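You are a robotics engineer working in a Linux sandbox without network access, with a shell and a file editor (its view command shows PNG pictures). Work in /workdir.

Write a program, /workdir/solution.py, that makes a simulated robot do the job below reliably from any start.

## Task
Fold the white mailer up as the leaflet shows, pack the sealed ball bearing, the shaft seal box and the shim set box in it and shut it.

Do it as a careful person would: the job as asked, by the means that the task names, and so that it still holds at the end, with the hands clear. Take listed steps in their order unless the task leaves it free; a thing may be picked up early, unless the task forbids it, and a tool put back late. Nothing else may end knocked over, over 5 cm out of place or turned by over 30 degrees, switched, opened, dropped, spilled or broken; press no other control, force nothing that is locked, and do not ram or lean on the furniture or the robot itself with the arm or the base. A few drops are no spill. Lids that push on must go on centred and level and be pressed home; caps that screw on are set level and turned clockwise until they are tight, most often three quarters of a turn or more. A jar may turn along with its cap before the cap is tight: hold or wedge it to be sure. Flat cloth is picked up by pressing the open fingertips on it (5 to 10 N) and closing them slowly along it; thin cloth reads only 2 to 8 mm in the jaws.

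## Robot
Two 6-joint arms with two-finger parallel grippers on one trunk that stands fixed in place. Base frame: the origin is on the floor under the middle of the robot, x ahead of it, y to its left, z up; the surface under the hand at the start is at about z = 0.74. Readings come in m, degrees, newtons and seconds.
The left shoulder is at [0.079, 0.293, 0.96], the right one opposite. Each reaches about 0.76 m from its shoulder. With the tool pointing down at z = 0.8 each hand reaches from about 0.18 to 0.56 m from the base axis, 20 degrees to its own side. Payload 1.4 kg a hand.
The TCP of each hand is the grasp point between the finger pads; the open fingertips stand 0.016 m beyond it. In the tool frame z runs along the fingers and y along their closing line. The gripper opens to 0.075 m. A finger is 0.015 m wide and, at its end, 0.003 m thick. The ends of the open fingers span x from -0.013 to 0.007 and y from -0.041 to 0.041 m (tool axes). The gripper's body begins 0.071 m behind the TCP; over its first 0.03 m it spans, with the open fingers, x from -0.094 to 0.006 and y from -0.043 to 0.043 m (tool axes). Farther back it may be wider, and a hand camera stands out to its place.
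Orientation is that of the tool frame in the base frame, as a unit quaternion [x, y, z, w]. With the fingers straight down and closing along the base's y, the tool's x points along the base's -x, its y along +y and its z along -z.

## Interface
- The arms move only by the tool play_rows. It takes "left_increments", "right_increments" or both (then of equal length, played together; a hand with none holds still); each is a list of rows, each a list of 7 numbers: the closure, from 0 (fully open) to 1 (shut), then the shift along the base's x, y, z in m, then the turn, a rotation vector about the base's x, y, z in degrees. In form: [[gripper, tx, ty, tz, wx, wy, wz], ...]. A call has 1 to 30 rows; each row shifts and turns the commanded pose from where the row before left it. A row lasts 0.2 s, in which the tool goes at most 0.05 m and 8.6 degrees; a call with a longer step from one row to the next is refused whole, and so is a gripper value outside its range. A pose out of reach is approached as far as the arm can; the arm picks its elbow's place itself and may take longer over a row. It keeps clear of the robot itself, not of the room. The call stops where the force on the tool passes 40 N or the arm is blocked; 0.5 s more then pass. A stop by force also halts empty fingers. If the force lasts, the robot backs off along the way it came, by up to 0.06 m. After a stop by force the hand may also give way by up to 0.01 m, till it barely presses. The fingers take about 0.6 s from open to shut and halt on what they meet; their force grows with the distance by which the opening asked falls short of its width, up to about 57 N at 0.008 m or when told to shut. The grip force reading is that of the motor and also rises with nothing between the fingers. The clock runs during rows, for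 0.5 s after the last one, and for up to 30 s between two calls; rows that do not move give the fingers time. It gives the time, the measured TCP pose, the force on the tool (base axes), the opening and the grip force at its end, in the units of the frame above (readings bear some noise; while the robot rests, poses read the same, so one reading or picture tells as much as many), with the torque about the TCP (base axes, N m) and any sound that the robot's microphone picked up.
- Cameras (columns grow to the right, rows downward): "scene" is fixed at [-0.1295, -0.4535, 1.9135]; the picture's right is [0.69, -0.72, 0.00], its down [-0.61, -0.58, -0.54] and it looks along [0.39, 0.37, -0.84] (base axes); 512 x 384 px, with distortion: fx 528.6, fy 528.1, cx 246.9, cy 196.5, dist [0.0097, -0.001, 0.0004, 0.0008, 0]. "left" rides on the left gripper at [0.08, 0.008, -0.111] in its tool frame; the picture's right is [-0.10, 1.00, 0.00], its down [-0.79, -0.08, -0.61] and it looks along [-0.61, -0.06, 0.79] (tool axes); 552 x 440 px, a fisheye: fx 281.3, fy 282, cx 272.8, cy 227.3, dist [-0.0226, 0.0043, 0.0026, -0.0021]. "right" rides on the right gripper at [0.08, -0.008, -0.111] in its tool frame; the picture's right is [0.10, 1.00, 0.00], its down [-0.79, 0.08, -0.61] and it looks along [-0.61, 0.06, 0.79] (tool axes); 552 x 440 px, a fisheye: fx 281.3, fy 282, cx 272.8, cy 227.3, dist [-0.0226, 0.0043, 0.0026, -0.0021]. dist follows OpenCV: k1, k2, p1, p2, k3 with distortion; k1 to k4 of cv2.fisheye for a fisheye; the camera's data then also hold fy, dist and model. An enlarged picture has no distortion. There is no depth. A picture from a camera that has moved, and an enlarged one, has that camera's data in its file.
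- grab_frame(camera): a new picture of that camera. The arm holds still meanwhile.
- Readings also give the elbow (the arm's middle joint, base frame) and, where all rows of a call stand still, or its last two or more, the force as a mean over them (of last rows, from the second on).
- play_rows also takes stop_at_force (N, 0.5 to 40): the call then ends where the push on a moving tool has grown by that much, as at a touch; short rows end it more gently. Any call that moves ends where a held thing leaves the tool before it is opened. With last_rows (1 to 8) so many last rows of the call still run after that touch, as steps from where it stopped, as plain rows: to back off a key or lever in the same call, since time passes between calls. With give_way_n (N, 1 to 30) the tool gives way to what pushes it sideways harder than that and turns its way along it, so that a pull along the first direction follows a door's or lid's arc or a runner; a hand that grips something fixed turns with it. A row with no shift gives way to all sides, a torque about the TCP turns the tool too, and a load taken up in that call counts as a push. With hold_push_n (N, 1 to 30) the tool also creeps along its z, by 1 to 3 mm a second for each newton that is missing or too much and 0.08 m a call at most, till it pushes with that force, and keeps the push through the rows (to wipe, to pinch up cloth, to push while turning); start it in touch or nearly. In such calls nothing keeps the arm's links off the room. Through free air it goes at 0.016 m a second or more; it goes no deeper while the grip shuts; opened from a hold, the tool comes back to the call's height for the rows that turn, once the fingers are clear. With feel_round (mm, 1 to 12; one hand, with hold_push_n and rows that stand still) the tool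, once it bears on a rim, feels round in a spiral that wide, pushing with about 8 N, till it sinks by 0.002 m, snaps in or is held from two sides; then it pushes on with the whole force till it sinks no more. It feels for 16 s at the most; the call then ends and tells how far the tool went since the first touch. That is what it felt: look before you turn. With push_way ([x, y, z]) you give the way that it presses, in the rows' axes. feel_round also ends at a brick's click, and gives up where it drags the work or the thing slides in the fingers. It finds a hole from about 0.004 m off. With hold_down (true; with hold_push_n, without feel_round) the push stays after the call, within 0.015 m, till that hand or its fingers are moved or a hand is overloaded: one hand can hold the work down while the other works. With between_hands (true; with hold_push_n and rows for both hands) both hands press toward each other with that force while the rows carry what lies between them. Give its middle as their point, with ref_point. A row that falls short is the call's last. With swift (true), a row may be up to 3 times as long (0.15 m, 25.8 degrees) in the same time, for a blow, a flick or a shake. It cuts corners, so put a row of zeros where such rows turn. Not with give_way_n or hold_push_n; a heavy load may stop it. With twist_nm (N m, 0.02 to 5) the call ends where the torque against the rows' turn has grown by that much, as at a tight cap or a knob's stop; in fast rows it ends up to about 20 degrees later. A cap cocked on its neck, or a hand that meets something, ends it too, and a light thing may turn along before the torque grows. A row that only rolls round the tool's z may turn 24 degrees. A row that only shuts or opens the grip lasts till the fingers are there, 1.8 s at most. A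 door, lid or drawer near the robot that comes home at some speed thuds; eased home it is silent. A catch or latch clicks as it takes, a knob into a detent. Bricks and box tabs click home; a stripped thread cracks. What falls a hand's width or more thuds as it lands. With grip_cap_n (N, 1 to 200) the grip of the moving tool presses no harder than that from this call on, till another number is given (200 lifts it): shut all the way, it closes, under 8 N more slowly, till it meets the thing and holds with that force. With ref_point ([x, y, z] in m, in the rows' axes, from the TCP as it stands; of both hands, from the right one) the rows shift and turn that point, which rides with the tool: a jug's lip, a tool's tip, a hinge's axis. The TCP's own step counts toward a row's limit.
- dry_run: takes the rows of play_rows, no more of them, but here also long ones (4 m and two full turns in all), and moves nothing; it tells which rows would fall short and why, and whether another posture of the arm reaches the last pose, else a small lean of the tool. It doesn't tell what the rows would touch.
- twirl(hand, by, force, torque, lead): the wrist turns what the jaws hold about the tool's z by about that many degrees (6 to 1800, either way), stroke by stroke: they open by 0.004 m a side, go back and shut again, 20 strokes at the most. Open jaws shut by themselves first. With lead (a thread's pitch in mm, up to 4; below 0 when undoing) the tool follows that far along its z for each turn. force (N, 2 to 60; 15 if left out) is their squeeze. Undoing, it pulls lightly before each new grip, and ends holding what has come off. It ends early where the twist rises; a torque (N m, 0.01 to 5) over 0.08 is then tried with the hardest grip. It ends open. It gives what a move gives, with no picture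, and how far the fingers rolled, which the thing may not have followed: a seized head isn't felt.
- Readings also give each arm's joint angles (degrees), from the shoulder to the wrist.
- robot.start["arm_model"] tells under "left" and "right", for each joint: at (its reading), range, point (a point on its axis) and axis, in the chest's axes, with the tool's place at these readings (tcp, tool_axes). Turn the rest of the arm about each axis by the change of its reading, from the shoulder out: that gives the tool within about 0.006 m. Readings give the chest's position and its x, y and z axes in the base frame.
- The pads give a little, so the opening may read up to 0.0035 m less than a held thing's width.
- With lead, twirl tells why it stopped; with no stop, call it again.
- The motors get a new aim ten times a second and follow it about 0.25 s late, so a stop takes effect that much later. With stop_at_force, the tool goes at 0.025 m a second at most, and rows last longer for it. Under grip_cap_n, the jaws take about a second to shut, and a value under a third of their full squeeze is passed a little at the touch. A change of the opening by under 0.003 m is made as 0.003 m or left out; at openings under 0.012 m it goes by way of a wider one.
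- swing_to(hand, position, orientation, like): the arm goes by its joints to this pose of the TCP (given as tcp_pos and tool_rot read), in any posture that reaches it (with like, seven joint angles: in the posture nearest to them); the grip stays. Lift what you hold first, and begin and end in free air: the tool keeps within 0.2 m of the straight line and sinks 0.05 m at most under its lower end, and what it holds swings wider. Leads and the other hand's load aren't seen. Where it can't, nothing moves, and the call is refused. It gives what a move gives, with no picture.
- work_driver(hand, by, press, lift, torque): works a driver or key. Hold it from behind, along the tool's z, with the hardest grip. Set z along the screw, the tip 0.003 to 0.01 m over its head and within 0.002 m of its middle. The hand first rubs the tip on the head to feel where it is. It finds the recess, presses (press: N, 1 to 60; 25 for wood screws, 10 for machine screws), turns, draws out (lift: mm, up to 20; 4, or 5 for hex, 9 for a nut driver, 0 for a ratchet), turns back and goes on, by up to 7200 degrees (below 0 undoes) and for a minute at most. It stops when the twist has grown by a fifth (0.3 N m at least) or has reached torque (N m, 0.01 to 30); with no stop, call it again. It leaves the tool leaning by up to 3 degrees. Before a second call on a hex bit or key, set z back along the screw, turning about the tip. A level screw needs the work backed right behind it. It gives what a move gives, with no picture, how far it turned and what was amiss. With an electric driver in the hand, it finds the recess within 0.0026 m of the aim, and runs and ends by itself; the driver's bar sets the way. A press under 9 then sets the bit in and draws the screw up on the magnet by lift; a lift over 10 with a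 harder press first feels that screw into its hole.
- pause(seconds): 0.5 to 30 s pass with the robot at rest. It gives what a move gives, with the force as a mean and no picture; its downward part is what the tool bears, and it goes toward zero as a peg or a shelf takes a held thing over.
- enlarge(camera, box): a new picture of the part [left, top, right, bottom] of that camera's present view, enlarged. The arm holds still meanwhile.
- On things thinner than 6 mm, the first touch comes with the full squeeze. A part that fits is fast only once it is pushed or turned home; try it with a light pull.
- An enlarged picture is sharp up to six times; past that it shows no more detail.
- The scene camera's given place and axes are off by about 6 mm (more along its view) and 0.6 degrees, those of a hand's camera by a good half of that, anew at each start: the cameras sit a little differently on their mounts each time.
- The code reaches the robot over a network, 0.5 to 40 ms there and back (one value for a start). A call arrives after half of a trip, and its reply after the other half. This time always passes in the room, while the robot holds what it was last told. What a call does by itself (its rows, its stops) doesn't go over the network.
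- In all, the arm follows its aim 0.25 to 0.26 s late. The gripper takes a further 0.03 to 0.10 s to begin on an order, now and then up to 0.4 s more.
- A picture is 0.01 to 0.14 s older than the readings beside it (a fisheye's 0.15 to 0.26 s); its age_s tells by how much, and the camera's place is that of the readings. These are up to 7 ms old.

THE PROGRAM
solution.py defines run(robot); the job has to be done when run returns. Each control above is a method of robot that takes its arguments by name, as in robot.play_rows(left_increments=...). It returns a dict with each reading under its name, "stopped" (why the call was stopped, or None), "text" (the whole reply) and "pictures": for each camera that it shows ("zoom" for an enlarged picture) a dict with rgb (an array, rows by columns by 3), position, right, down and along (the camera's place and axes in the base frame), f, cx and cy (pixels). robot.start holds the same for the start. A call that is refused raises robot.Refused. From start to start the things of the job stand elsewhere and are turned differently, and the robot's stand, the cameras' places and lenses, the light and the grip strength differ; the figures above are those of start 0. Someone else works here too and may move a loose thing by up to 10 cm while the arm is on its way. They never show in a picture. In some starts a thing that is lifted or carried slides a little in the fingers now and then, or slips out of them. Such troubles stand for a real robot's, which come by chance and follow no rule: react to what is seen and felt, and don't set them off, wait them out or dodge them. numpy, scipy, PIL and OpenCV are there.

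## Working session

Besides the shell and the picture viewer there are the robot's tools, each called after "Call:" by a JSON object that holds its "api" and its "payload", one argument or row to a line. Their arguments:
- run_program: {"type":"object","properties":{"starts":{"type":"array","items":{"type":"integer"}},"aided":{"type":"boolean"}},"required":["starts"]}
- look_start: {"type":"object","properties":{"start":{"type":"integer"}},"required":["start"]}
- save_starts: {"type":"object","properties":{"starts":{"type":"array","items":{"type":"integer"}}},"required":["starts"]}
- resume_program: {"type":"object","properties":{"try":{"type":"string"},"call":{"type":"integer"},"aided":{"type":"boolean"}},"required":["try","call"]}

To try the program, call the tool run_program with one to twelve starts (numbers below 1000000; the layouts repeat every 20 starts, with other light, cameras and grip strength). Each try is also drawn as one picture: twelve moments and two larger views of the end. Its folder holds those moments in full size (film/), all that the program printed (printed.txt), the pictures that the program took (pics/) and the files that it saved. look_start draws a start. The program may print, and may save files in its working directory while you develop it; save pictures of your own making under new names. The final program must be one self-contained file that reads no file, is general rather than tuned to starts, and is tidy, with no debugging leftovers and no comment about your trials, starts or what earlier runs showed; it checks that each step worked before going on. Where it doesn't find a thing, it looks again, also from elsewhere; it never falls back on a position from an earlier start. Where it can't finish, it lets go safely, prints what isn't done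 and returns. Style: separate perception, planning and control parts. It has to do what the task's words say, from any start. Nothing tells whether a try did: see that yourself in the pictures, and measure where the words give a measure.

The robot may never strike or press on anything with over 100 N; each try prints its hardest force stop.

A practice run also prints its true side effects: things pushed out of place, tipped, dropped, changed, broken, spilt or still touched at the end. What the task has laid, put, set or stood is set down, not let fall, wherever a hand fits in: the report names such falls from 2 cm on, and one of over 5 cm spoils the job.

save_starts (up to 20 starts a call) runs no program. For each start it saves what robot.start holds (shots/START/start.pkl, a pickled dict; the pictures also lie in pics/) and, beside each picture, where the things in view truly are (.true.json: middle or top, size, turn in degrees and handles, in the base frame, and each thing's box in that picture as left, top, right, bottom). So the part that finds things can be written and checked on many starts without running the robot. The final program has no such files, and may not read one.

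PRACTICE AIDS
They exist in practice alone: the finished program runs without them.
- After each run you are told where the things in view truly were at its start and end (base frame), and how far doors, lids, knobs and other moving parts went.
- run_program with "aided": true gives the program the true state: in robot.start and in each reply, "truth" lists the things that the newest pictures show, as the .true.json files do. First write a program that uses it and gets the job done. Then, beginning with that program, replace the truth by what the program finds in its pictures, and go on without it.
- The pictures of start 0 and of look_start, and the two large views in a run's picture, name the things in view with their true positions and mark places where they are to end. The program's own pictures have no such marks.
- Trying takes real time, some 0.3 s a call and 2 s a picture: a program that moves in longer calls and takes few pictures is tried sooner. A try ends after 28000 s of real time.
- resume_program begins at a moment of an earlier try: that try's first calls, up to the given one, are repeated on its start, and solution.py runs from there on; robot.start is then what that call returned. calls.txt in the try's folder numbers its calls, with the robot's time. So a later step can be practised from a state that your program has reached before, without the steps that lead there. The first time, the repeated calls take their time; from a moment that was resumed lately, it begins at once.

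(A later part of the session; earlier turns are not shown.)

```bash
cd /workdir && cat src/d_arms.py src/e_eyes.py
```

```text
# ======================================================================================
# Control
# ======================================================================================


class Trouble(Exception):
    """A step that did not work and cannot be mended."""


class Arm:
    """What one arm is asked to do, and the corrections that make it do so."""

    def __init__(self, hand, start):
        self.hand = hand
        self.chain = Chain(start["arm_model"][hand], np.array(start["chest position"]))
        self.errors = Errors(self.chain)
        self.gap = OPEN
        self.lost = False
        self.restart(start)

    def restart(self, reply):
        """Takes up the arm where it stands."""
        self.q = read_joints(reply, self.hand)
        self.command = read_pose(reply, self.hand)
        self.side = np.zeros(6)
        self.trim = np.zeros(6)
        self.load = NO_LOAD
        self.trail = []

    def true_pose(self, q):
        return self.errors.true_pose(q, self.chain.sag(q, self.load))

    def joints_for(self, goal, near, load=NO_LOAD):
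        return self.errors.joints_for(goal, near, self.chain.sag(near, load))

    def give(self, load):
        """How far a load would move the free hand."""
        jac = self.chain.jacobian(self.q)[1]
        return jac[:3] @ (jac.T @ load * (1 / STIFFNESS + FLEX))

    def step_to(self, q, load):
        """The commands that bring the joints to q against their friction, with a load on the tool."""
        side = np.clip(self.side + (q - self.q) / np.radians(0.15), -1, 1)
        self.trim = self.trim * (1 - abs(side - self.side) / 3)
        self.q, self.load, self.side = q, load, side
        weight, work = self.chain.torques(q, load)
        aim = q + (FRICTION + GEAR_FRICTION * abs(weight - work)) * side - DROOP * weight + self.trim + work / STIFFNESS
        goal = self.chain.forward(np.clip(aim, self.chain.limits[:, 0] + 0.01, self.chain.limits[:, 1] - 0.01))
        distance, angle = apart(self.command, goal)
        count = int(max(distance / 0.048, angle / 8.4)) + 1
        start, rows = self.command, []
        for i in range(count):
            aim = blend(start, goal, (i + 1) / count)
            turn = np.degrees(log_rot(aim[:3, :3] @ self.command[:3, :3].T))
            rows.append([np.clip(1 - self.gap / OPEN, 0, 1), *(aim[:3, 3] - self.command[:3, 3]), *turn])
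            self.command = aim
            self.trail.append((aim, q, load, self.gap))
        return rows

    def rows_for(self, ways):
        rows = []
        for way in ways:
            start, q, gap, load = self.true_pose(self.q), self.q, self.gap, self.load
            goal = start if way.pose is None else way.pose
            new_gap = gap if way.gap is None else way.gap
            new_load = load if way.load is None else way.load
            distance, angle = apart(start, goal)
            count = int(np.ceil(max(distance / (way.step * MM), angle / 6.5, way.rows, 1) - 0.05))
            if way.free:
                end = self.joints_for(goal, self.seed_for(goal))[0]
                count = max(count, int(np.ceil(abs(end - q).max() / np.radians(6.5))))
            for i in range(1, count + 1):
                t = i / count
                self.gap = gap + (new_gap - gap) * t
                share = load + (new_load - load) * t
                if way.free:
                    self.trim = self.trim * (1 - t)
                    joints = q + (end - q) * t
                else:
                    joints = self.joints_for(blend(start, goal, t), self.q, share)[0]
                rows += self.step_to(joints, share)
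        return rows

    def retrace(self, trail):
        """The rows that take up the rest of a path that was cut short."""
        rows = []
        for _, q, load, self.gap in trail:
            rows += self.step_to(q, load)
        return rows

    def strain(self, goal):
        """How ill a pose suits the arm: out of reach, near a joint's end, or with the camera at the robot's plank."""
        q, miss = self.joints_for(goal, self.seed_for(goal))
        room = np.degrees(np.minimum(q - self.chain.limits[:, 0], self.chain.limits[:, 1] - q))
        plank = apply(goal, [[0.096, 0, -0.124], [-0.094, 0, -0.088]])[:, 0].min() < 0.18
        stretch = np.maximum(0, 1 - room[2] / 35)
        return miss / MM + np.maximum(0, 1 - room / 15).sum() + stretch + abs(q[5]) / 10 + 10 * plank

    def seed_for(self, goal):
        """The posture from which the goal is reached best."""
        seeds = [np.r_[self.chain.home[:5], roll] for roll in np.radians([-80, 0, 80])]
        return min((self.chain.solve(goal, seed) for seed in seeds), key=lambda found: round(found[1], 4))[0]


class Arms:
    """Moves both arms along paths of true poses."""

    def __init__(self, robot):
        self.robot = robot
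        self.reply = robot.start
        self.clicks = 0
        self.arm = {hand: Arm(hand, robot.start) for hand in HANDS}

    def where(self, hand):
        return self.arm[hand].true_pose(read_joints(self.reply, hand))

    def aim(self, hand):
        return self.arm[hand].true_pose(self.arm[hand].q)

    def opening(self, hand):
        return self.reply[hand + "_gripper_width"] / MM

    def move(self, paths, **options):
        """Plays a list of ways for each hand, both at once."""
        return self.play({hand: self.arm[hand].rows_for(ways) for hand, ways in paths.items()}, **options)

    def play(self, rows, carrying=False, **options):
        """Plays rows, and tells whether all of them ran. Unless a part is carried, card may leave the jaws on the way."""
        count = max(len(part) for part in rows.values())
        trails = {hand: self.arm[hand].trail[-len(part):] for hand, part in rows.items()}
        for hand, part in rows.items():
            self.arm[hand].trail = []
            part += [[part[-1][0], 0, 0, 0, 0, 0, 0]] * (count - len(part))
        for first in range(0, count, 30):
            chunk = {hand + "_increments": [[float(x) for x in row] for row in part[first:first + 30]]
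                     for hand, part in rows.items()}
            self.reply = self.robot.play_rows(**chunk, **options)
            self.clicks += str(self.reply.get("heard")).count("click")
            short = re.search(r"out of reach.*?row (\d+)", self.reply["text"])
            if not short and not self.reply["stopped"]:
                continue
            row = short or re.search(r"row (\d+)", self.reply["text"])
            done = first + (int(row[1]) if row else 30)
            for hand, arm in self.arm.items():
                if not short:
                    arm.restart(self.reply)
                elif hand in trails:
                    arm.command, arm.q, arm.load, arm.gap = trails[hand][min(done, len(trails[hand])) - 1]
                arm.lost |= not short or hand in trails
            if carrying or "left the tool" not in (self.reply["stopped"] or ""):
                return False
            return self.play({hand: self.arm[hand].retrace(trail[min(done, len(trail) - 1):])
                              for hand, trail in trails.items()}, **options)
        return True

    def follow(self, hand, ways, chunk=3, hold=0, stray=np.inf):
        """Plays a path against creases in short calls, and holds its end for some seconds.

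        While the hand lags, the planned load is scaled up and the aim runs ahead; far behind, the path waits."""
        effort, lead, ahead = 1.0, 0.0, Z
        places = [apply(p, np.array(TIP) * MM) for p in [self.aim(hand)] + [way.pose for way in ways]]
        legs = []
        for way, step in zip(ways, np.diff(places, axis=0)):
            ahead = unit(step) if np.linalg.norm(step) > 0.5 * MM else ahead
            legs.append((way, ahead))
        parts = [legs[i:i + chunk] for i in range(0, len(legs), chunk)]
        for part in parts + [[(ways[-1]._replace(rows=7), ahead)]] * round(hold / 2):
            for _ in range(4):
                aims = [way._replace(pose=pose(place=lead * MM * ahead) @ way.pose, load=way.load * effort) for way, ahead in part]
                if not self.move({hand: aims}):
                    return False
                way, ahead = part[-1]
                miss = apply(way.pose - self.where(hand), np.array(TIP) * MM) / MM
                lag = miss @ ahead
                if -miss @ unit(way.load[:3] + 1e-6 * Z) > stray:
                    return False
                swing = 0.3 * self.arm[hand].give(way.load) @ ahead / MM
                gain = 0.6 * lag / (swing ** 2 + 3 ** 2)
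                effort = np.clip(effort + gain * 0.3 * swing, 0.5, 2.2)
                lead = np.clip(lead + gain * 3 ** 2, -10, 12)
                part = [(way._replace(rows=2), ahead)]
                if lag < 9:
                    break
            else:
                return False
        return True

    def track(self, hand, ways, axes):
        """Plays a path whose loads are guesses: along some axes they are corrected by what the fingertips miss."""
        arm, more = self.arm[hand], np.zeros(6)
        for first in range(0, len(ways), 2):
            self.move({hand: [way._replace(load=way.load + more) for way in ways[first:first + 2]]})
            miss = apply(self.aim(hand) - self.where(hand), np.array(TIP) * MM)
            give = np.column_stack([arm.give(load) for load in np.eye(6)[axes]])
            more[axes] = np.clip(more[axes] + 0.6 * np.linalg.solve(give[axes], miss[axes]), -7, 7)

    def resume(self, hand):
        """Makes the command of a free hand known again after a call was cut short."""
        arm = self.arm[hand]
        if not arm.lost:
            return
        standing = self.reply
        try:
            self.reply = self.robot.swing_to(hand=hand, position=standing[hand + "_tcp_pos"],
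                                             orientation=standing[hand + "_tool_rot"], like=standing[hand + "_joint angles"])
        except self.robot.Refused:
            return
        arm.restart(standing)
        arm.lost = False

    def settle(self, *hands, within=1.5):
        """Trims the joints of free hands till they stand where they are meant to."""
        for _ in range(3):
            rows = {}
            for hand in hands:
                arm = self.arm[hand]
                if np.linalg.norm(apply(self.where(hand) - self.aim(hand), np.array(TIP) * MM)) < within * MM:
                    continue
                miss = arm.q - read_joints(self.reply, hand)
                off = abs(miss) >= np.radians(0.17)
                pulling = np.sign(miss) * arm.side > 0.99
                arm.trim = arm.trim + np.where(off, miss * np.where(pulling, 0.9, 0.3), 0)
                arm.side = np.where(off, np.sign(miss), arm.side)
                rows[hand] = arm.step_to(arm.q, arm.load) + arm.step_to(arm.q, arm.load)
            if not rows:
                return
            self.play(rows)

    def wait(self, seconds):
        self.reply = self.robot.pause(seconds=seconds)


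class Eyes:
    """What is known of the mailer, the parts and the table, kept up to date with the hand cameras."""

    def __init__(self, arms):
        self.arms = arms
        self.white = {}
        self.frame = None
        self.angles = {name: 0.0 for name in PANELS if name != "floor"}
        self.parts = {}
        self.packed = set()
        self.table = None
        self.views = []

    def shoot(self, hand):
        picture = self.arms.robot.grab_frame(camera=hand)["pictures"][hand]
        arm, q = self.arms.arm[hand], read_joints(self.arms.reply, hand)
        self.white.setdefault(hand, white_of(picture))
        return Shot(hand, q, arm.chain.sag(q), View(picture, inverse(arm.chain.forward(q)) @ camera_pose(picture), self.white[hand]))

    def view(self, shot):
        """A picture, placed where the camera truly was."""
        errors = self.arms.arm[shot.hand].errors
        return shot.lens.placed(errors.true_pose(shot.q, shot.sag) @ shot.lens.place @ errors.camera)

    def sight_blank(self, shot):
        """Where a camera sees the flat blank, in its own frame, or None."""
        view = self.view(shot)
        best = max((fit([view], frame, {}, {}, (0.01, 0.01), (20, 4), (30, 20, 14, 9, 5, 3, 2))
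                    for frame in (find_blank(view), self.frame) if frame is not None), key=lambda found: found.matched)
        if best.matched < 90 or best.spread[3:6].max() > 2.5:
            return None
        blank = inverse(best.views[0].place) @ best.frame
        if self.frame is None:
            self.frame = view.place @ blank
        return blank

    def learn(self, sightings):
        """Corrects both arms by pictures with the blank in them, maps the table, and tells whether the pictures agree."""
        seen = [(shot, blank) for shot, blank in sightings if blank is not None]
        if any(sum(shot.hand == hand for shot, _ in seen) < 5 for hand in HANDS):
            return False
        errors, self.frame, scatter = calibrate({hand: arm.chain for hand, arm in self.arms.arm.items()}, seen, self.frame)
        if scatter > 2:
            return False
        for hand in HANDS:
            self.arms.arm[hand].errors = errors[hand]
        views = [self.view(shot) for shot, _ in sightings]
        self.table = bare_table(views) | under_blank(self.frame, 8)
        for part in PARTS:
            if self.sight(part, views):
                self.table |= under_part(part, self.parts[part], 12)
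        return True

    def look(self, expect):
        """Updates the mailer and the parts from new pictures, and tells whether they showed the mailer.

        expect holds the angles that the last step should have left."""
        views = [self.view(self.shoot(hand)) for hand in HANDS]
        found = read_mailer(views, self.frame, self.angles, expect)
        frame = self.frame
        for _ in range(3):
            if merit(found) < 0.25:
                frame = find_mailer(views, frame, {**self.angles, **expect})
                found = max(found, read_mailer(views, frame, self.angles, expect), key=merit)
        self.last = found
        if merit(found) < 0.2 or found.matched < 120 or found.spread[:2].max() > 2.5:
            return False
        self.frame, self.angles, self.views = found.frame, found.angles, found.views
        for part in PARTS:
            if part not in self.packed:
                self.sight(part, views)
        return True

    def sight(self, part, views):
        """Notes where a part lies if a picture shows all of it, and tells whether one does."""
        place, score = max((find_part(view, part) for view in views), key=lambda found: found[1])
        if score > 0.72:
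            self.parts[part] = place
        return score > 0.72

    def others(self, part):
        """The plots of the table on which the other parts lie."""
        plots = np.zeros(GROUND.shape[:2], bool)
        for other, place in self.parts.items():
            if other != part:
                plots |= under_part(other, place, 0)
        return plots

    def in_box(self, part):
        """Whether the last look showed the colour of a part inside the mailer."""
        u, v = np.meshgrid(np.arange(-56, 57, 2), np.arange(-86, 87, 2))
        points = apply(self.frame, np.stack([u, v, np.full(u.shape, CARD + part.size[2])], -1) * MM)
        return sum(read_at(view.tinted(part.colour), view.project(points)).sum() for view in self.views) > 25
```

```bash
cd /workdir && cat src/f_job.py
```

```text
PARK = {hand: Station(np.eye(4), hand).pose(tool(30, 10), [330, -240, 960]) for hand in HANDS}
SLANT = tool(90, 30)
SET_TIME = 6
NIP = 15
HIGH = 170
FULL_GRIP = 200
TRIES = 3


class Hands:
    """Moves that all steps of the job share."""

    def __init__(self, arms, eyes):
        self.arms = arms
        self.eyes = eyes

    def station(self, hand):
        return Station(self.eyes.frame, hand)

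    def route(self, hand, way, height=105):
        """The ways up from where the hand is, across above that height (mm) and down to a pose."""
        level = TABLE + height * MM
        up, over = self.arms.aim(hand).copy(), way.pose.copy()
        for p in (up, over):
            p[2, 3] += max(0, level - apply(p, np.array(TIP) * MM)[2])
        ease = [Way(pose(place=[0, 0, min(rest, over[2, 3] - way.pose[2, 3])]) @ way.pose, step=step)
                for rest, step in ((0.025, 25), (0.008, 10), (0, 4))]
        return [Way(up, load=NO_LOAD), Way(over, gap=way.gap, free=True, step=40), *ease, Way(rows=2)]

    def travel(self, ways, height=105):
        """Brings free hands to the ends of these ways, and goes on once if the move is cut short."""
        for _ in range(2):
            arrived = self.arms.move({hand: self.route(hand, way, height) for hand, way in ways.items()})
            for hand in ways:
                self.arms.resume(hand)
            if arrived:
                return

    def go(self, ways, height=105):
        self.travel(ways, height)
        self.arms.settle(*ways)

    def park(self, *hands):
        self.travel({hand: Way(PARK[hand]) for hand in hands})

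    def hold(self, hand, u, v, rot=SLANT, force=18, brace=0 * Z, other=None, height=105, z=CARD):
        """Presses the card down with one hand, while the other goes to its own start."""
        above, press = self.station(hand).hold(u, v, rot, force, brace, z)
        self.go({hand: above, **({OTHER[hand]: other} if other else {})}, height)
        self.arms.move({hand: press})

    def hold_rim(self, hand, other, height):
        self.hold(hand, -45, -84, tool(0, 55), 12, other=other, height=height, z=RIM - 2)

    def let_go(self, *hands):
        self.arms.move({hand: [Way(load=NO_LOAD, rows=3), Way(raised(self.arms.aim(hand), 15), step=8)] for hand in hands})

    def drop_card(self, hand):
        """Opens the jaws a little and draws the fingers back along themselves."""
        back = self.arms.where(hand) @ pose(place=-45 * MM * Z)
        self.arms.move({hand: [Way(self.arms.where(hand), load=NO_LOAD, rows=2), Way(gap=30, rows=3), Way(back, step=12)]})

    def pinch(self, hand, way):
        """Shuts the jaws, and tells whether they have card between them."""
        self.arms.move({hand: [way]}, grip_cap_n=FULL_GRIP)
        return 0.9 < self.arms.opening(hand) < 7

    def inspect(self, expect={}, vantage=None):
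        """Looks at the mailer with both hands, if need be again from higher up."""
        rot, place = vantage or (VANTAGE if self.eyes.angles["right outer wall"] < 45 else LID_VANTAGE)
        for shift in ((0, 0, 0), (20, 0, 70), (-20, -40, 50)):
            self.travel({hand: self.station(hand).way(rot, np.add(place, shift), gap=OPEN) for hand in HANDS})
            if self.eyes.look(expect):
                return
        raise Trouble("the mailer was lost from sight")

    def repeat(self, step, least, *names):
        """Does a step till some panels rest at that angle or more."""
        for _ in range(TRIES):
            if min(self.eyes.angles[name] for name in names) < least:
                step()
        for name in names:
            if self.eyes.angles[name] < least:
                raise Trouble(f"the {name} would not stay folded")

    def withdraw(self):
        """Takes the load off both hands, opens them and lifts them clear."""
        self.arms.move({hand: [Way(self.arms.where(hand), load=NO_LOAD, rows=2), Way(gap=max(30, self.arms.opening(hand) + 8), rows=3)]
                        for hand in HANDS}, grip_cap_n=FULL_GRIP)
        self.travel({hand: Way(PARK[hand], gap=OPEN) for hand in HANDS}, 220)


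class Packer(Hands):
    """Finds the parts, sets them aside and packs them."""

    def search(self, part):
        """Looks over the table with both hands till one sees the part."""
        for rot, place in SEARCH:
            self.travel({hand: Station(np.eye(4), hand).way(rot, place, gap=OPEN) for hand in HANDS}, HIGH)
            if any(self.eyes.sight(part, [self.eyes.view(self.eyes.shoot(hand))]) for hand in (part.hand, OTHER[part.hand])):
                return
        raise Trouble(f"the {part.name} is nowhere to be seen")

    def holds(self, part):
        return abs(self.arms.opening(part.hand) - part.size[1] + 1) < 5

    def pick(self, part):
        """Takes a part up, after a last look from right above it, and tells the grasp and its lean."""
        hand, arm = part.hand, self.arms.arm[part.hand]
        self.park(OTHER[hand])
        for _ in range(6):
            if part not in self.eyes.parts:
                self.search(part)
            others = self.eyes.others(part)
            guess, lean = min(grasps(part, self.eyes.parts.pop(part)),
                              key=lambda found: arm.strain(found[0]) + found[1] / 100 + crowding(found[0], others) / 5)
            self.go({hand: Way(raised(guess, 55), gap=OPEN)}, HIGH)
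            if not self.eyes.sight(part, [self.eyes.view(self.eyes.shoot(hand))]):
                continue
            grasp = min((found[0] for found in grasps(part, self.eyes.parts[part])), key=lambda p: apart(p, guess)[1])
            if apart(grasp, guess)[0] > 20 * MM or apart(grasp, guess)[1] > 15:
                continue
            self.arms.move({hand: [Way(raised(grasp, 22), step=12), Way(grasp, step=6), Way(rows=2)]})
            self.arms.settle(hand, within=2)
            self.arms.move({hand: [Way(gap=0), Way(rows=6)]}, grip_cap_n=part.squeeze)
            if self.holds(part) and self.carry(part, [Way(raised(grasp, CARRY), step=10)]):
                del self.eyes.parts[part]
                return grasp, lean
            self.arms.move({hand: [Way(gap=OPEN, rows=3), Way(raised(grasp, 55))]})
        raise Trouble(f"the {part.name} could not be picked up")

    def carry(self, part, ways):
        """Moves a part, and tells whether it is still in the jaws."""
        self.arms.move({part.hand: ways}, carrying=True)
        return self.holds(part)

    def put(self, part, over, down, up):
        """Carries a part over a place, sets it down and leaves it, and tells whether it stayed in the jaws till then."""
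        if not self.carry(part, over):
            return False
        self.arms.settle(part.hand, within=2)
        self.carry(part, down)
        self.arms.move({part.hand: [Way(gap=part.size[1] + 10), Way(rows=3), up]})
        return True

    def make_room(self, needed):
        """Sets aside the parts that lie on these plots of the table."""
        for part in PARTS:
            shoulder = self.arms.arm[part.hand].chain.points[0]
            for _ in range(TRIES):
                if part not in self.eyes.parts:
                    self.search(part)
                if not (under_part(part, self.eyes.parts[part], 2) & needed).any():
                    break
                grasp, lean = self.pick(part)
                place = free_place(part, grasp[:3, 3], shoulder, needed, self.eyes.table, self.eyes.others(part))
                if self.put(part, *aside(lean, place)):
                    self.eyes.sight(part, [self.eyes.view(self.eyes.shoot(part.hand))])

    def pack(self, part):
        """Sets a part down in the box. One that slips out on the way is looked for and taken again."""
        for _ in range(4):
            self.put(part, *self.station(part.hand).set_down(part, *self.pick(part)))
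            self.inspect()
            if self.eyes.in_box(part):
                self.eyes.packed.add(part)
                self.eyes.parts.pop(part, None)
                return
        raise Trouble(f"the {part.name} could not be packed")


class Tray(Hands):
    """Lays the blank out and folds it into an open tray."""

    def survey(self):
        """Finds the blank, and looks at it from several sides to learn the arms' errors."""
        for height in (0, 30, 60):
            self.eyes.frame, sightings = None, []
            for rot, place in SURVEY:
                shift = pose(place=[0, 0 if self.eyes.frame is None else 0.6 * self.eyes.frame[1, 3], height * MM])
                self.arms.move({hand: [Way(Station(shift, hand).pose(rot, place), gap=OPEN, free=True, step=40), Way(rows=3)]
                                for hand in HANDS})
                for hand in HANDS:
                    self.arms.resume(hand)
                    shot = self.eyes.shoot(hand)
                    sightings.append((shot, self.eyes.sight_blank(shot)))
            if self.eyes.learn(sightings):
                return
        raise Trouble("the blank was not seen well enough")

    def bring(self, goal, spots):
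        for _ in range(TRIES + 1):
            distance, angle = apart(self.eyes.frame, goal)
            if distance < 9 * MM and angle < 3.5:
                return
            self.drag(goal, spots)
        raise Trouble("the blank would not slide into place")

    def drag(self, goal, spots):
        """Slides the blank to a pose under a fingertip of each hand, on the spot that suits its arm."""
        start = self.eyes.frame
        distance, angle = apart(start, goal)
        frames = [blend(start, goal, t) for t in (0, *spaced(0, 1, 1 / max(3, distance / 0.012, angle / 3)))]
        chosen = {hand: min(((*place, tool(yaw), 5) for place in spots for yaw in (-20, 20, 60)),
                            key=lambda hold: sum(self.arms.arm[hand].strain(Station(frame, hand).hold(*hold)[0].pose)
                                                 for frame in (start, goal))) for hand in HANDS}
        holds = {hand: self.station(hand).hold(*chosen[hand]) for hand in HANDS}
        self.go({hand: holds[hand][0] for hand in HANDS})
        self.arms.move({hand: holds[hand][1] for hand in HANDS})
        self.arms.move({hand: slide(hand, frames, *chosen[hand]) for hand in HANDS})
        self.let_go(*HANDS)
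        self.eyes.frame = goal
        self.inspect()

    def pry(self, hand, plan):
        """Pries a flat panel up, and tells whether it came. A finger that has lost the edge shoots ahead, and tries again."""
        beside, bear, rise, off = plan
        for _ in range(TRIES):
            self.arms.move({hand: bear})
            if self.arms.follow(hand, rise, stray=12):
                self.arms.move({hand: off})
                return True
            self.arms.move({hand: [Way(raised(self.arms.aim(hand), 20), load=NO_LOAD, rows=3)]})
            self.go({hand: beside}, 30)
        return False

    def raise_wing(self):
        """Stands the lid's right wing up as a handle."""
        pry, under, over, away = self.station("right").wing_lift()
        lifted = self.eyes.angles["right lid wing"] > 16
        self.hold("left", 185, -60, tool(90, 38, 10), 17, 2.5 * V, under[0] if lifted else pry[0], 60)
        if lifted or self.pry("right", pry):
            self.arms.move({"right": under})
            self.arms.follow("right", over)
            self.arms.move({"right": away})
        self.let_go("left")
        self.inspect({"right lid wing": 52})

    def fold_back_wall(self, hand="right"):
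        self.repeat(self.raise_wing, 28 if self.eyes.angles["back wall"] < 20 else 0, "right lid wing")
        reach, over, away = self.station(hand).back_fold(self.eyes.angles)
        self.hold(OTHER[hand], -18, -45, tool(90, 30, 10), other=reach[0], height=60)
        self.arms.move({hand: reach[1:]})
        self.arms.settle(hand)
        if self.pinch(hand, Way(gap=0, rows=3)) and self.arms.follow(hand, over, hold=SET_TIME):
            self.arms.move({hand: away})
        else:
            self.drop_card(hand)
        self.let_go(OTHER[hand])
        self.inspect({"back wall": 77, "lid": -60, "right lid wing": 42, "left back ear": -10, "right back ear": -10})

    def start_front_wall(self, hand="right"):
        above, stand, nip, roll, off = self.station(hand).front_start()
        self.park(OTHER[hand])
        self.go({hand: above}, 60)
        self.arms.move({hand: stand})
        self.arms.move({hand: nip}, grip_cap_n=NIP)
        self.arms.move({hand: roll})
        self.arms.move({hand: off})
        self.inspect({"front wall": 19})

    def fold_front_wall(self, hand="right"):
        self.repeat(self.start_front_wall, 12, "front wall")
        under, over, away = self.station(hand).front_lift(self.eyes.angles["front wall"])
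        self.hold(OTHER[hand], 20, -50, tool(90, 36), 23, -1.5 * U, under[0], 60)
        self.arms.move({hand: under[1:]}, grip_cap_n=FULL_GRIP)
        self.arms.follow(hand, over, hold=SET_TIME)
        self.arms.move({hand: away})
        self.let_go(OTHER[hand])
        self.inspect({"front wall": 85, "left front ear": -10, "right front ear": -10})

    def fold_ears(self, hand):
        angles = self.eyes.angles
        self.hold(OTHER[hand], 0, -195, tool(-10), 10)
        for wall in ("front", "back"):
            if angles[f"{hand} {wall} ear"] >= 72:
                continue
            reach, pinch, over, away = self.station(hand).ear_twist(wall, angles[wall + " wall"], angles[f"{hand} {wall} ear"])
            self.go({hand: reach[0]}, 85)
            self.arms.move({hand: reach[1:]})
            if self.pinch(hand, pinch):
                self.arms.follow(hand, over, 8, 2)
                self.arms.move({hand: away})
            else:
                self.drop_card(hand)
        self.let_go(OTHER[hand])
        self.inspect({f"{hand} {wall} ear": 85 for wall in ("front", "back")})

    def roll_side(self, hand):
        """Rolls a side wall in over its ears. For the first one, the other hand stands the back wall upright."""
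        other, angles = OTHER[hand], self.eyes.angles
        pry, under, rise, sink, home = self.station(hand).side_roll()
        self.hold(other, 0, -45, SLANT, 20, 2.5 * V, pry[0])
        if not self.pry(hand, pry):
            self.let_go(other)
            self.inspect()
            return
        self.arms.move({hand: under})
        self.arms.follow(hand, rise)
        self.let_go(other)
        reach, draw, away = self.station(other).steady(angles["back wall"], angles[other + " back ear"])
        first = angles[other + " outer wall"] < 45
        if first:
            self.go({other: reach[0]}, 85)
            self.arms.move({other: reach[1:] + draw})
        self.arms.follow(hand, sink)
        self.arms.move({hand: home})
        self.lock_side(hand)
        if first:
            self.arms.move({other: away})
        self.press_side(hand)

    def lock_side(self, hand):
        for squeeze in (7.5, 10, 7.5, 13):
            clicks = self.arms.clicks
            tip = apply(inverse(self.eyes.frame) @ self.arms.where(hand), np.array(TIP) * MM)
            self.eyes.frame = self.eyes.frame @ pose(place=[0, tip[1] - SIGN[hand] * 95 * MM, 0])
            rise, shut, stroke = self.station(hand).side_lock(squeeze)
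            self.arms.move({hand: rise})
            self.arms.move({hand: shut}, grip_cap_n=squeeze)
            self.arms.move({hand: stroke})
            if self.arms.clicks > clicks:
                return
        raise Trouble(f"the tabs of the {hand} wall would not click home")

    def press_side(self, hand):
        out, above, press = self.station(hand).side_press()
        self.arms.move({hand: out})
        self.park(OTHER[hand])
        self.go({hand: above}, 80)
        self.arms.move({hand: press}, grip_cap_n=FULL_GRIP)
        self.let_go(hand)
        self.eyes.angles.update({f"{hand} {name}": 90 for name in ("outer wall", "wall top", "inner wall", "front ear", "back ear")})
        self.inspect({"front wall": 89, "back wall": 89})


class Lid(Hands):
    """Folds the lid's wings and its tuck, and shuts it."""

    def twist_wing(self, side):
        """The hand on the wing's side can turn it only so far; the other hand does the rest."""
        name = side + " lid wing"
        hand, first, last, time = (side, 20, 136, 2) if self.eyes.angles[name] < 62 else (OTHER[side], 84, 147, SET_TIME)
        reach, pinch, over, away = self.station(side).wing_twist(self.eyes.angles, self.eyes.angles[name], first, last)
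        self.park(OTHER[hand])
        self.go({hand: reach[0]}, HIGH)
        self.arms.move({hand: reach[1:]})
        if self.pinch(hand, pinch):
            self.arms.move({hand: over})
            self.arms.wait(time)
            self.arms.move({hand: away})
        else:
            self.drop_card(hand)
        self.inspect({name: round(0.58 * last), "lid": -60})

    def twist_tuck(self, hand="right"):
        beyond, draw, pinch, over, away = self.station(hand).tuck_twist(self.eyes.angles)
        self.hold_rim(OTHER[hand], beyond, HIGH)
        self.arms.move({hand: draw})
        if self.pinch(hand, pinch):
            self.arms.move({hand: over})
            self.arms.move({hand: away})
        else:
            self.drop_card(hand)
        self.let_go(OTHER[hand])
        self.inspect({"lid": -14, "tuck": 60})

    def shut(self, hand="right"):
        other, angles = OTHER[hand], self.eyes.angles
        beyond, bend, enter, home = self.station(hand).lid_tuck(angles["back wall"] + angles["lid"], angles["tuck"])
        self.hold_rim(other, beyond, 240)
        self.arms.track(hand, bend, [0, 2])
        self.let_go(other)
        self.arms.move({other: [self.station(other).way(*SHUT_VANTAGE, gap=OPEN)]})
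        self.arms.track(hand, enter, [2])
        self.arms.move({hand: home})
        self.arms.wait(SET_TIME)
        self.let_go(hand)
        self.eyes.angles.update({side + " lid wing": 89 for side in HANDS})
        self.inspect({"lid": 88, "tuck": 78}, SHUT_VANTAGE)


class Job(Packer, Tray, Lid):
    """The steps of the leaflet, with the packing before the lid."""

    def lay_out(self):
        place = first_place(self.eyes.table)
        self.make_room(swept(self.eyes.frame, place) | wing_work(place) | tray_work(SECOND_PLACE))
        self.inspect()
        self.bring(place, [(-10, -140), (45, -140), (95, -122)])

    def move_on(self):
        self.make_room(swept(self.eyes.frame, SECOND_PLACE) | tray_work(SECOND_PLACE))
        self.bring(SECOND_PLACE, [(-10, -140)])

    def steps(self):
        def fold(what, step, least, *names):
            return "fold " + what, partial(self.repeat, step, least, *names)

        return [("find the blank", self.survey), ("lay it out", self.lay_out),
                fold("the back wall", self.fold_back_wall, 66, "back wall"), ("move it on", self.move_on),
                fold("the front wall", self.fold_front_wall, 72, "front wall"),
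                *(fold(f"the {side} ears", partial(self.fold_ears, side), 72, side + " front ear", side + " back ear") for side in HANDS[::-1]),
                *(fold(f"the {side} wall", partial(self.roll_side, side), 80, side + " inner wall") for side in HANDS),
                *(("pack the " + part.name, partial(self.pack, part)) for part in PARTS),
                *(fold(f"the {side} wing", partial(self.twist_wing, side), 82, side + " lid wing") for side in HANDS),
                fold("the tuck", self.twist_tuck, 45, "tuck"), fold("the lid shut", self.shut, 81, "lid")]


def run(robot):
    arms = Arms(robot)
    job = Job(arms, Eyes(arms))
    steps = job.steps()
    try:
        while steps:
            steps[0][1]()
            del steps[0]
        print("The mailer is packed and shut.")
    except (Trouble, robot.Refused) as trouble:
        print(f"Stopped, as {trouble}. Not done: " + ", ".join(name for name, _ in steps) + ".")
    job.withdraw()
```

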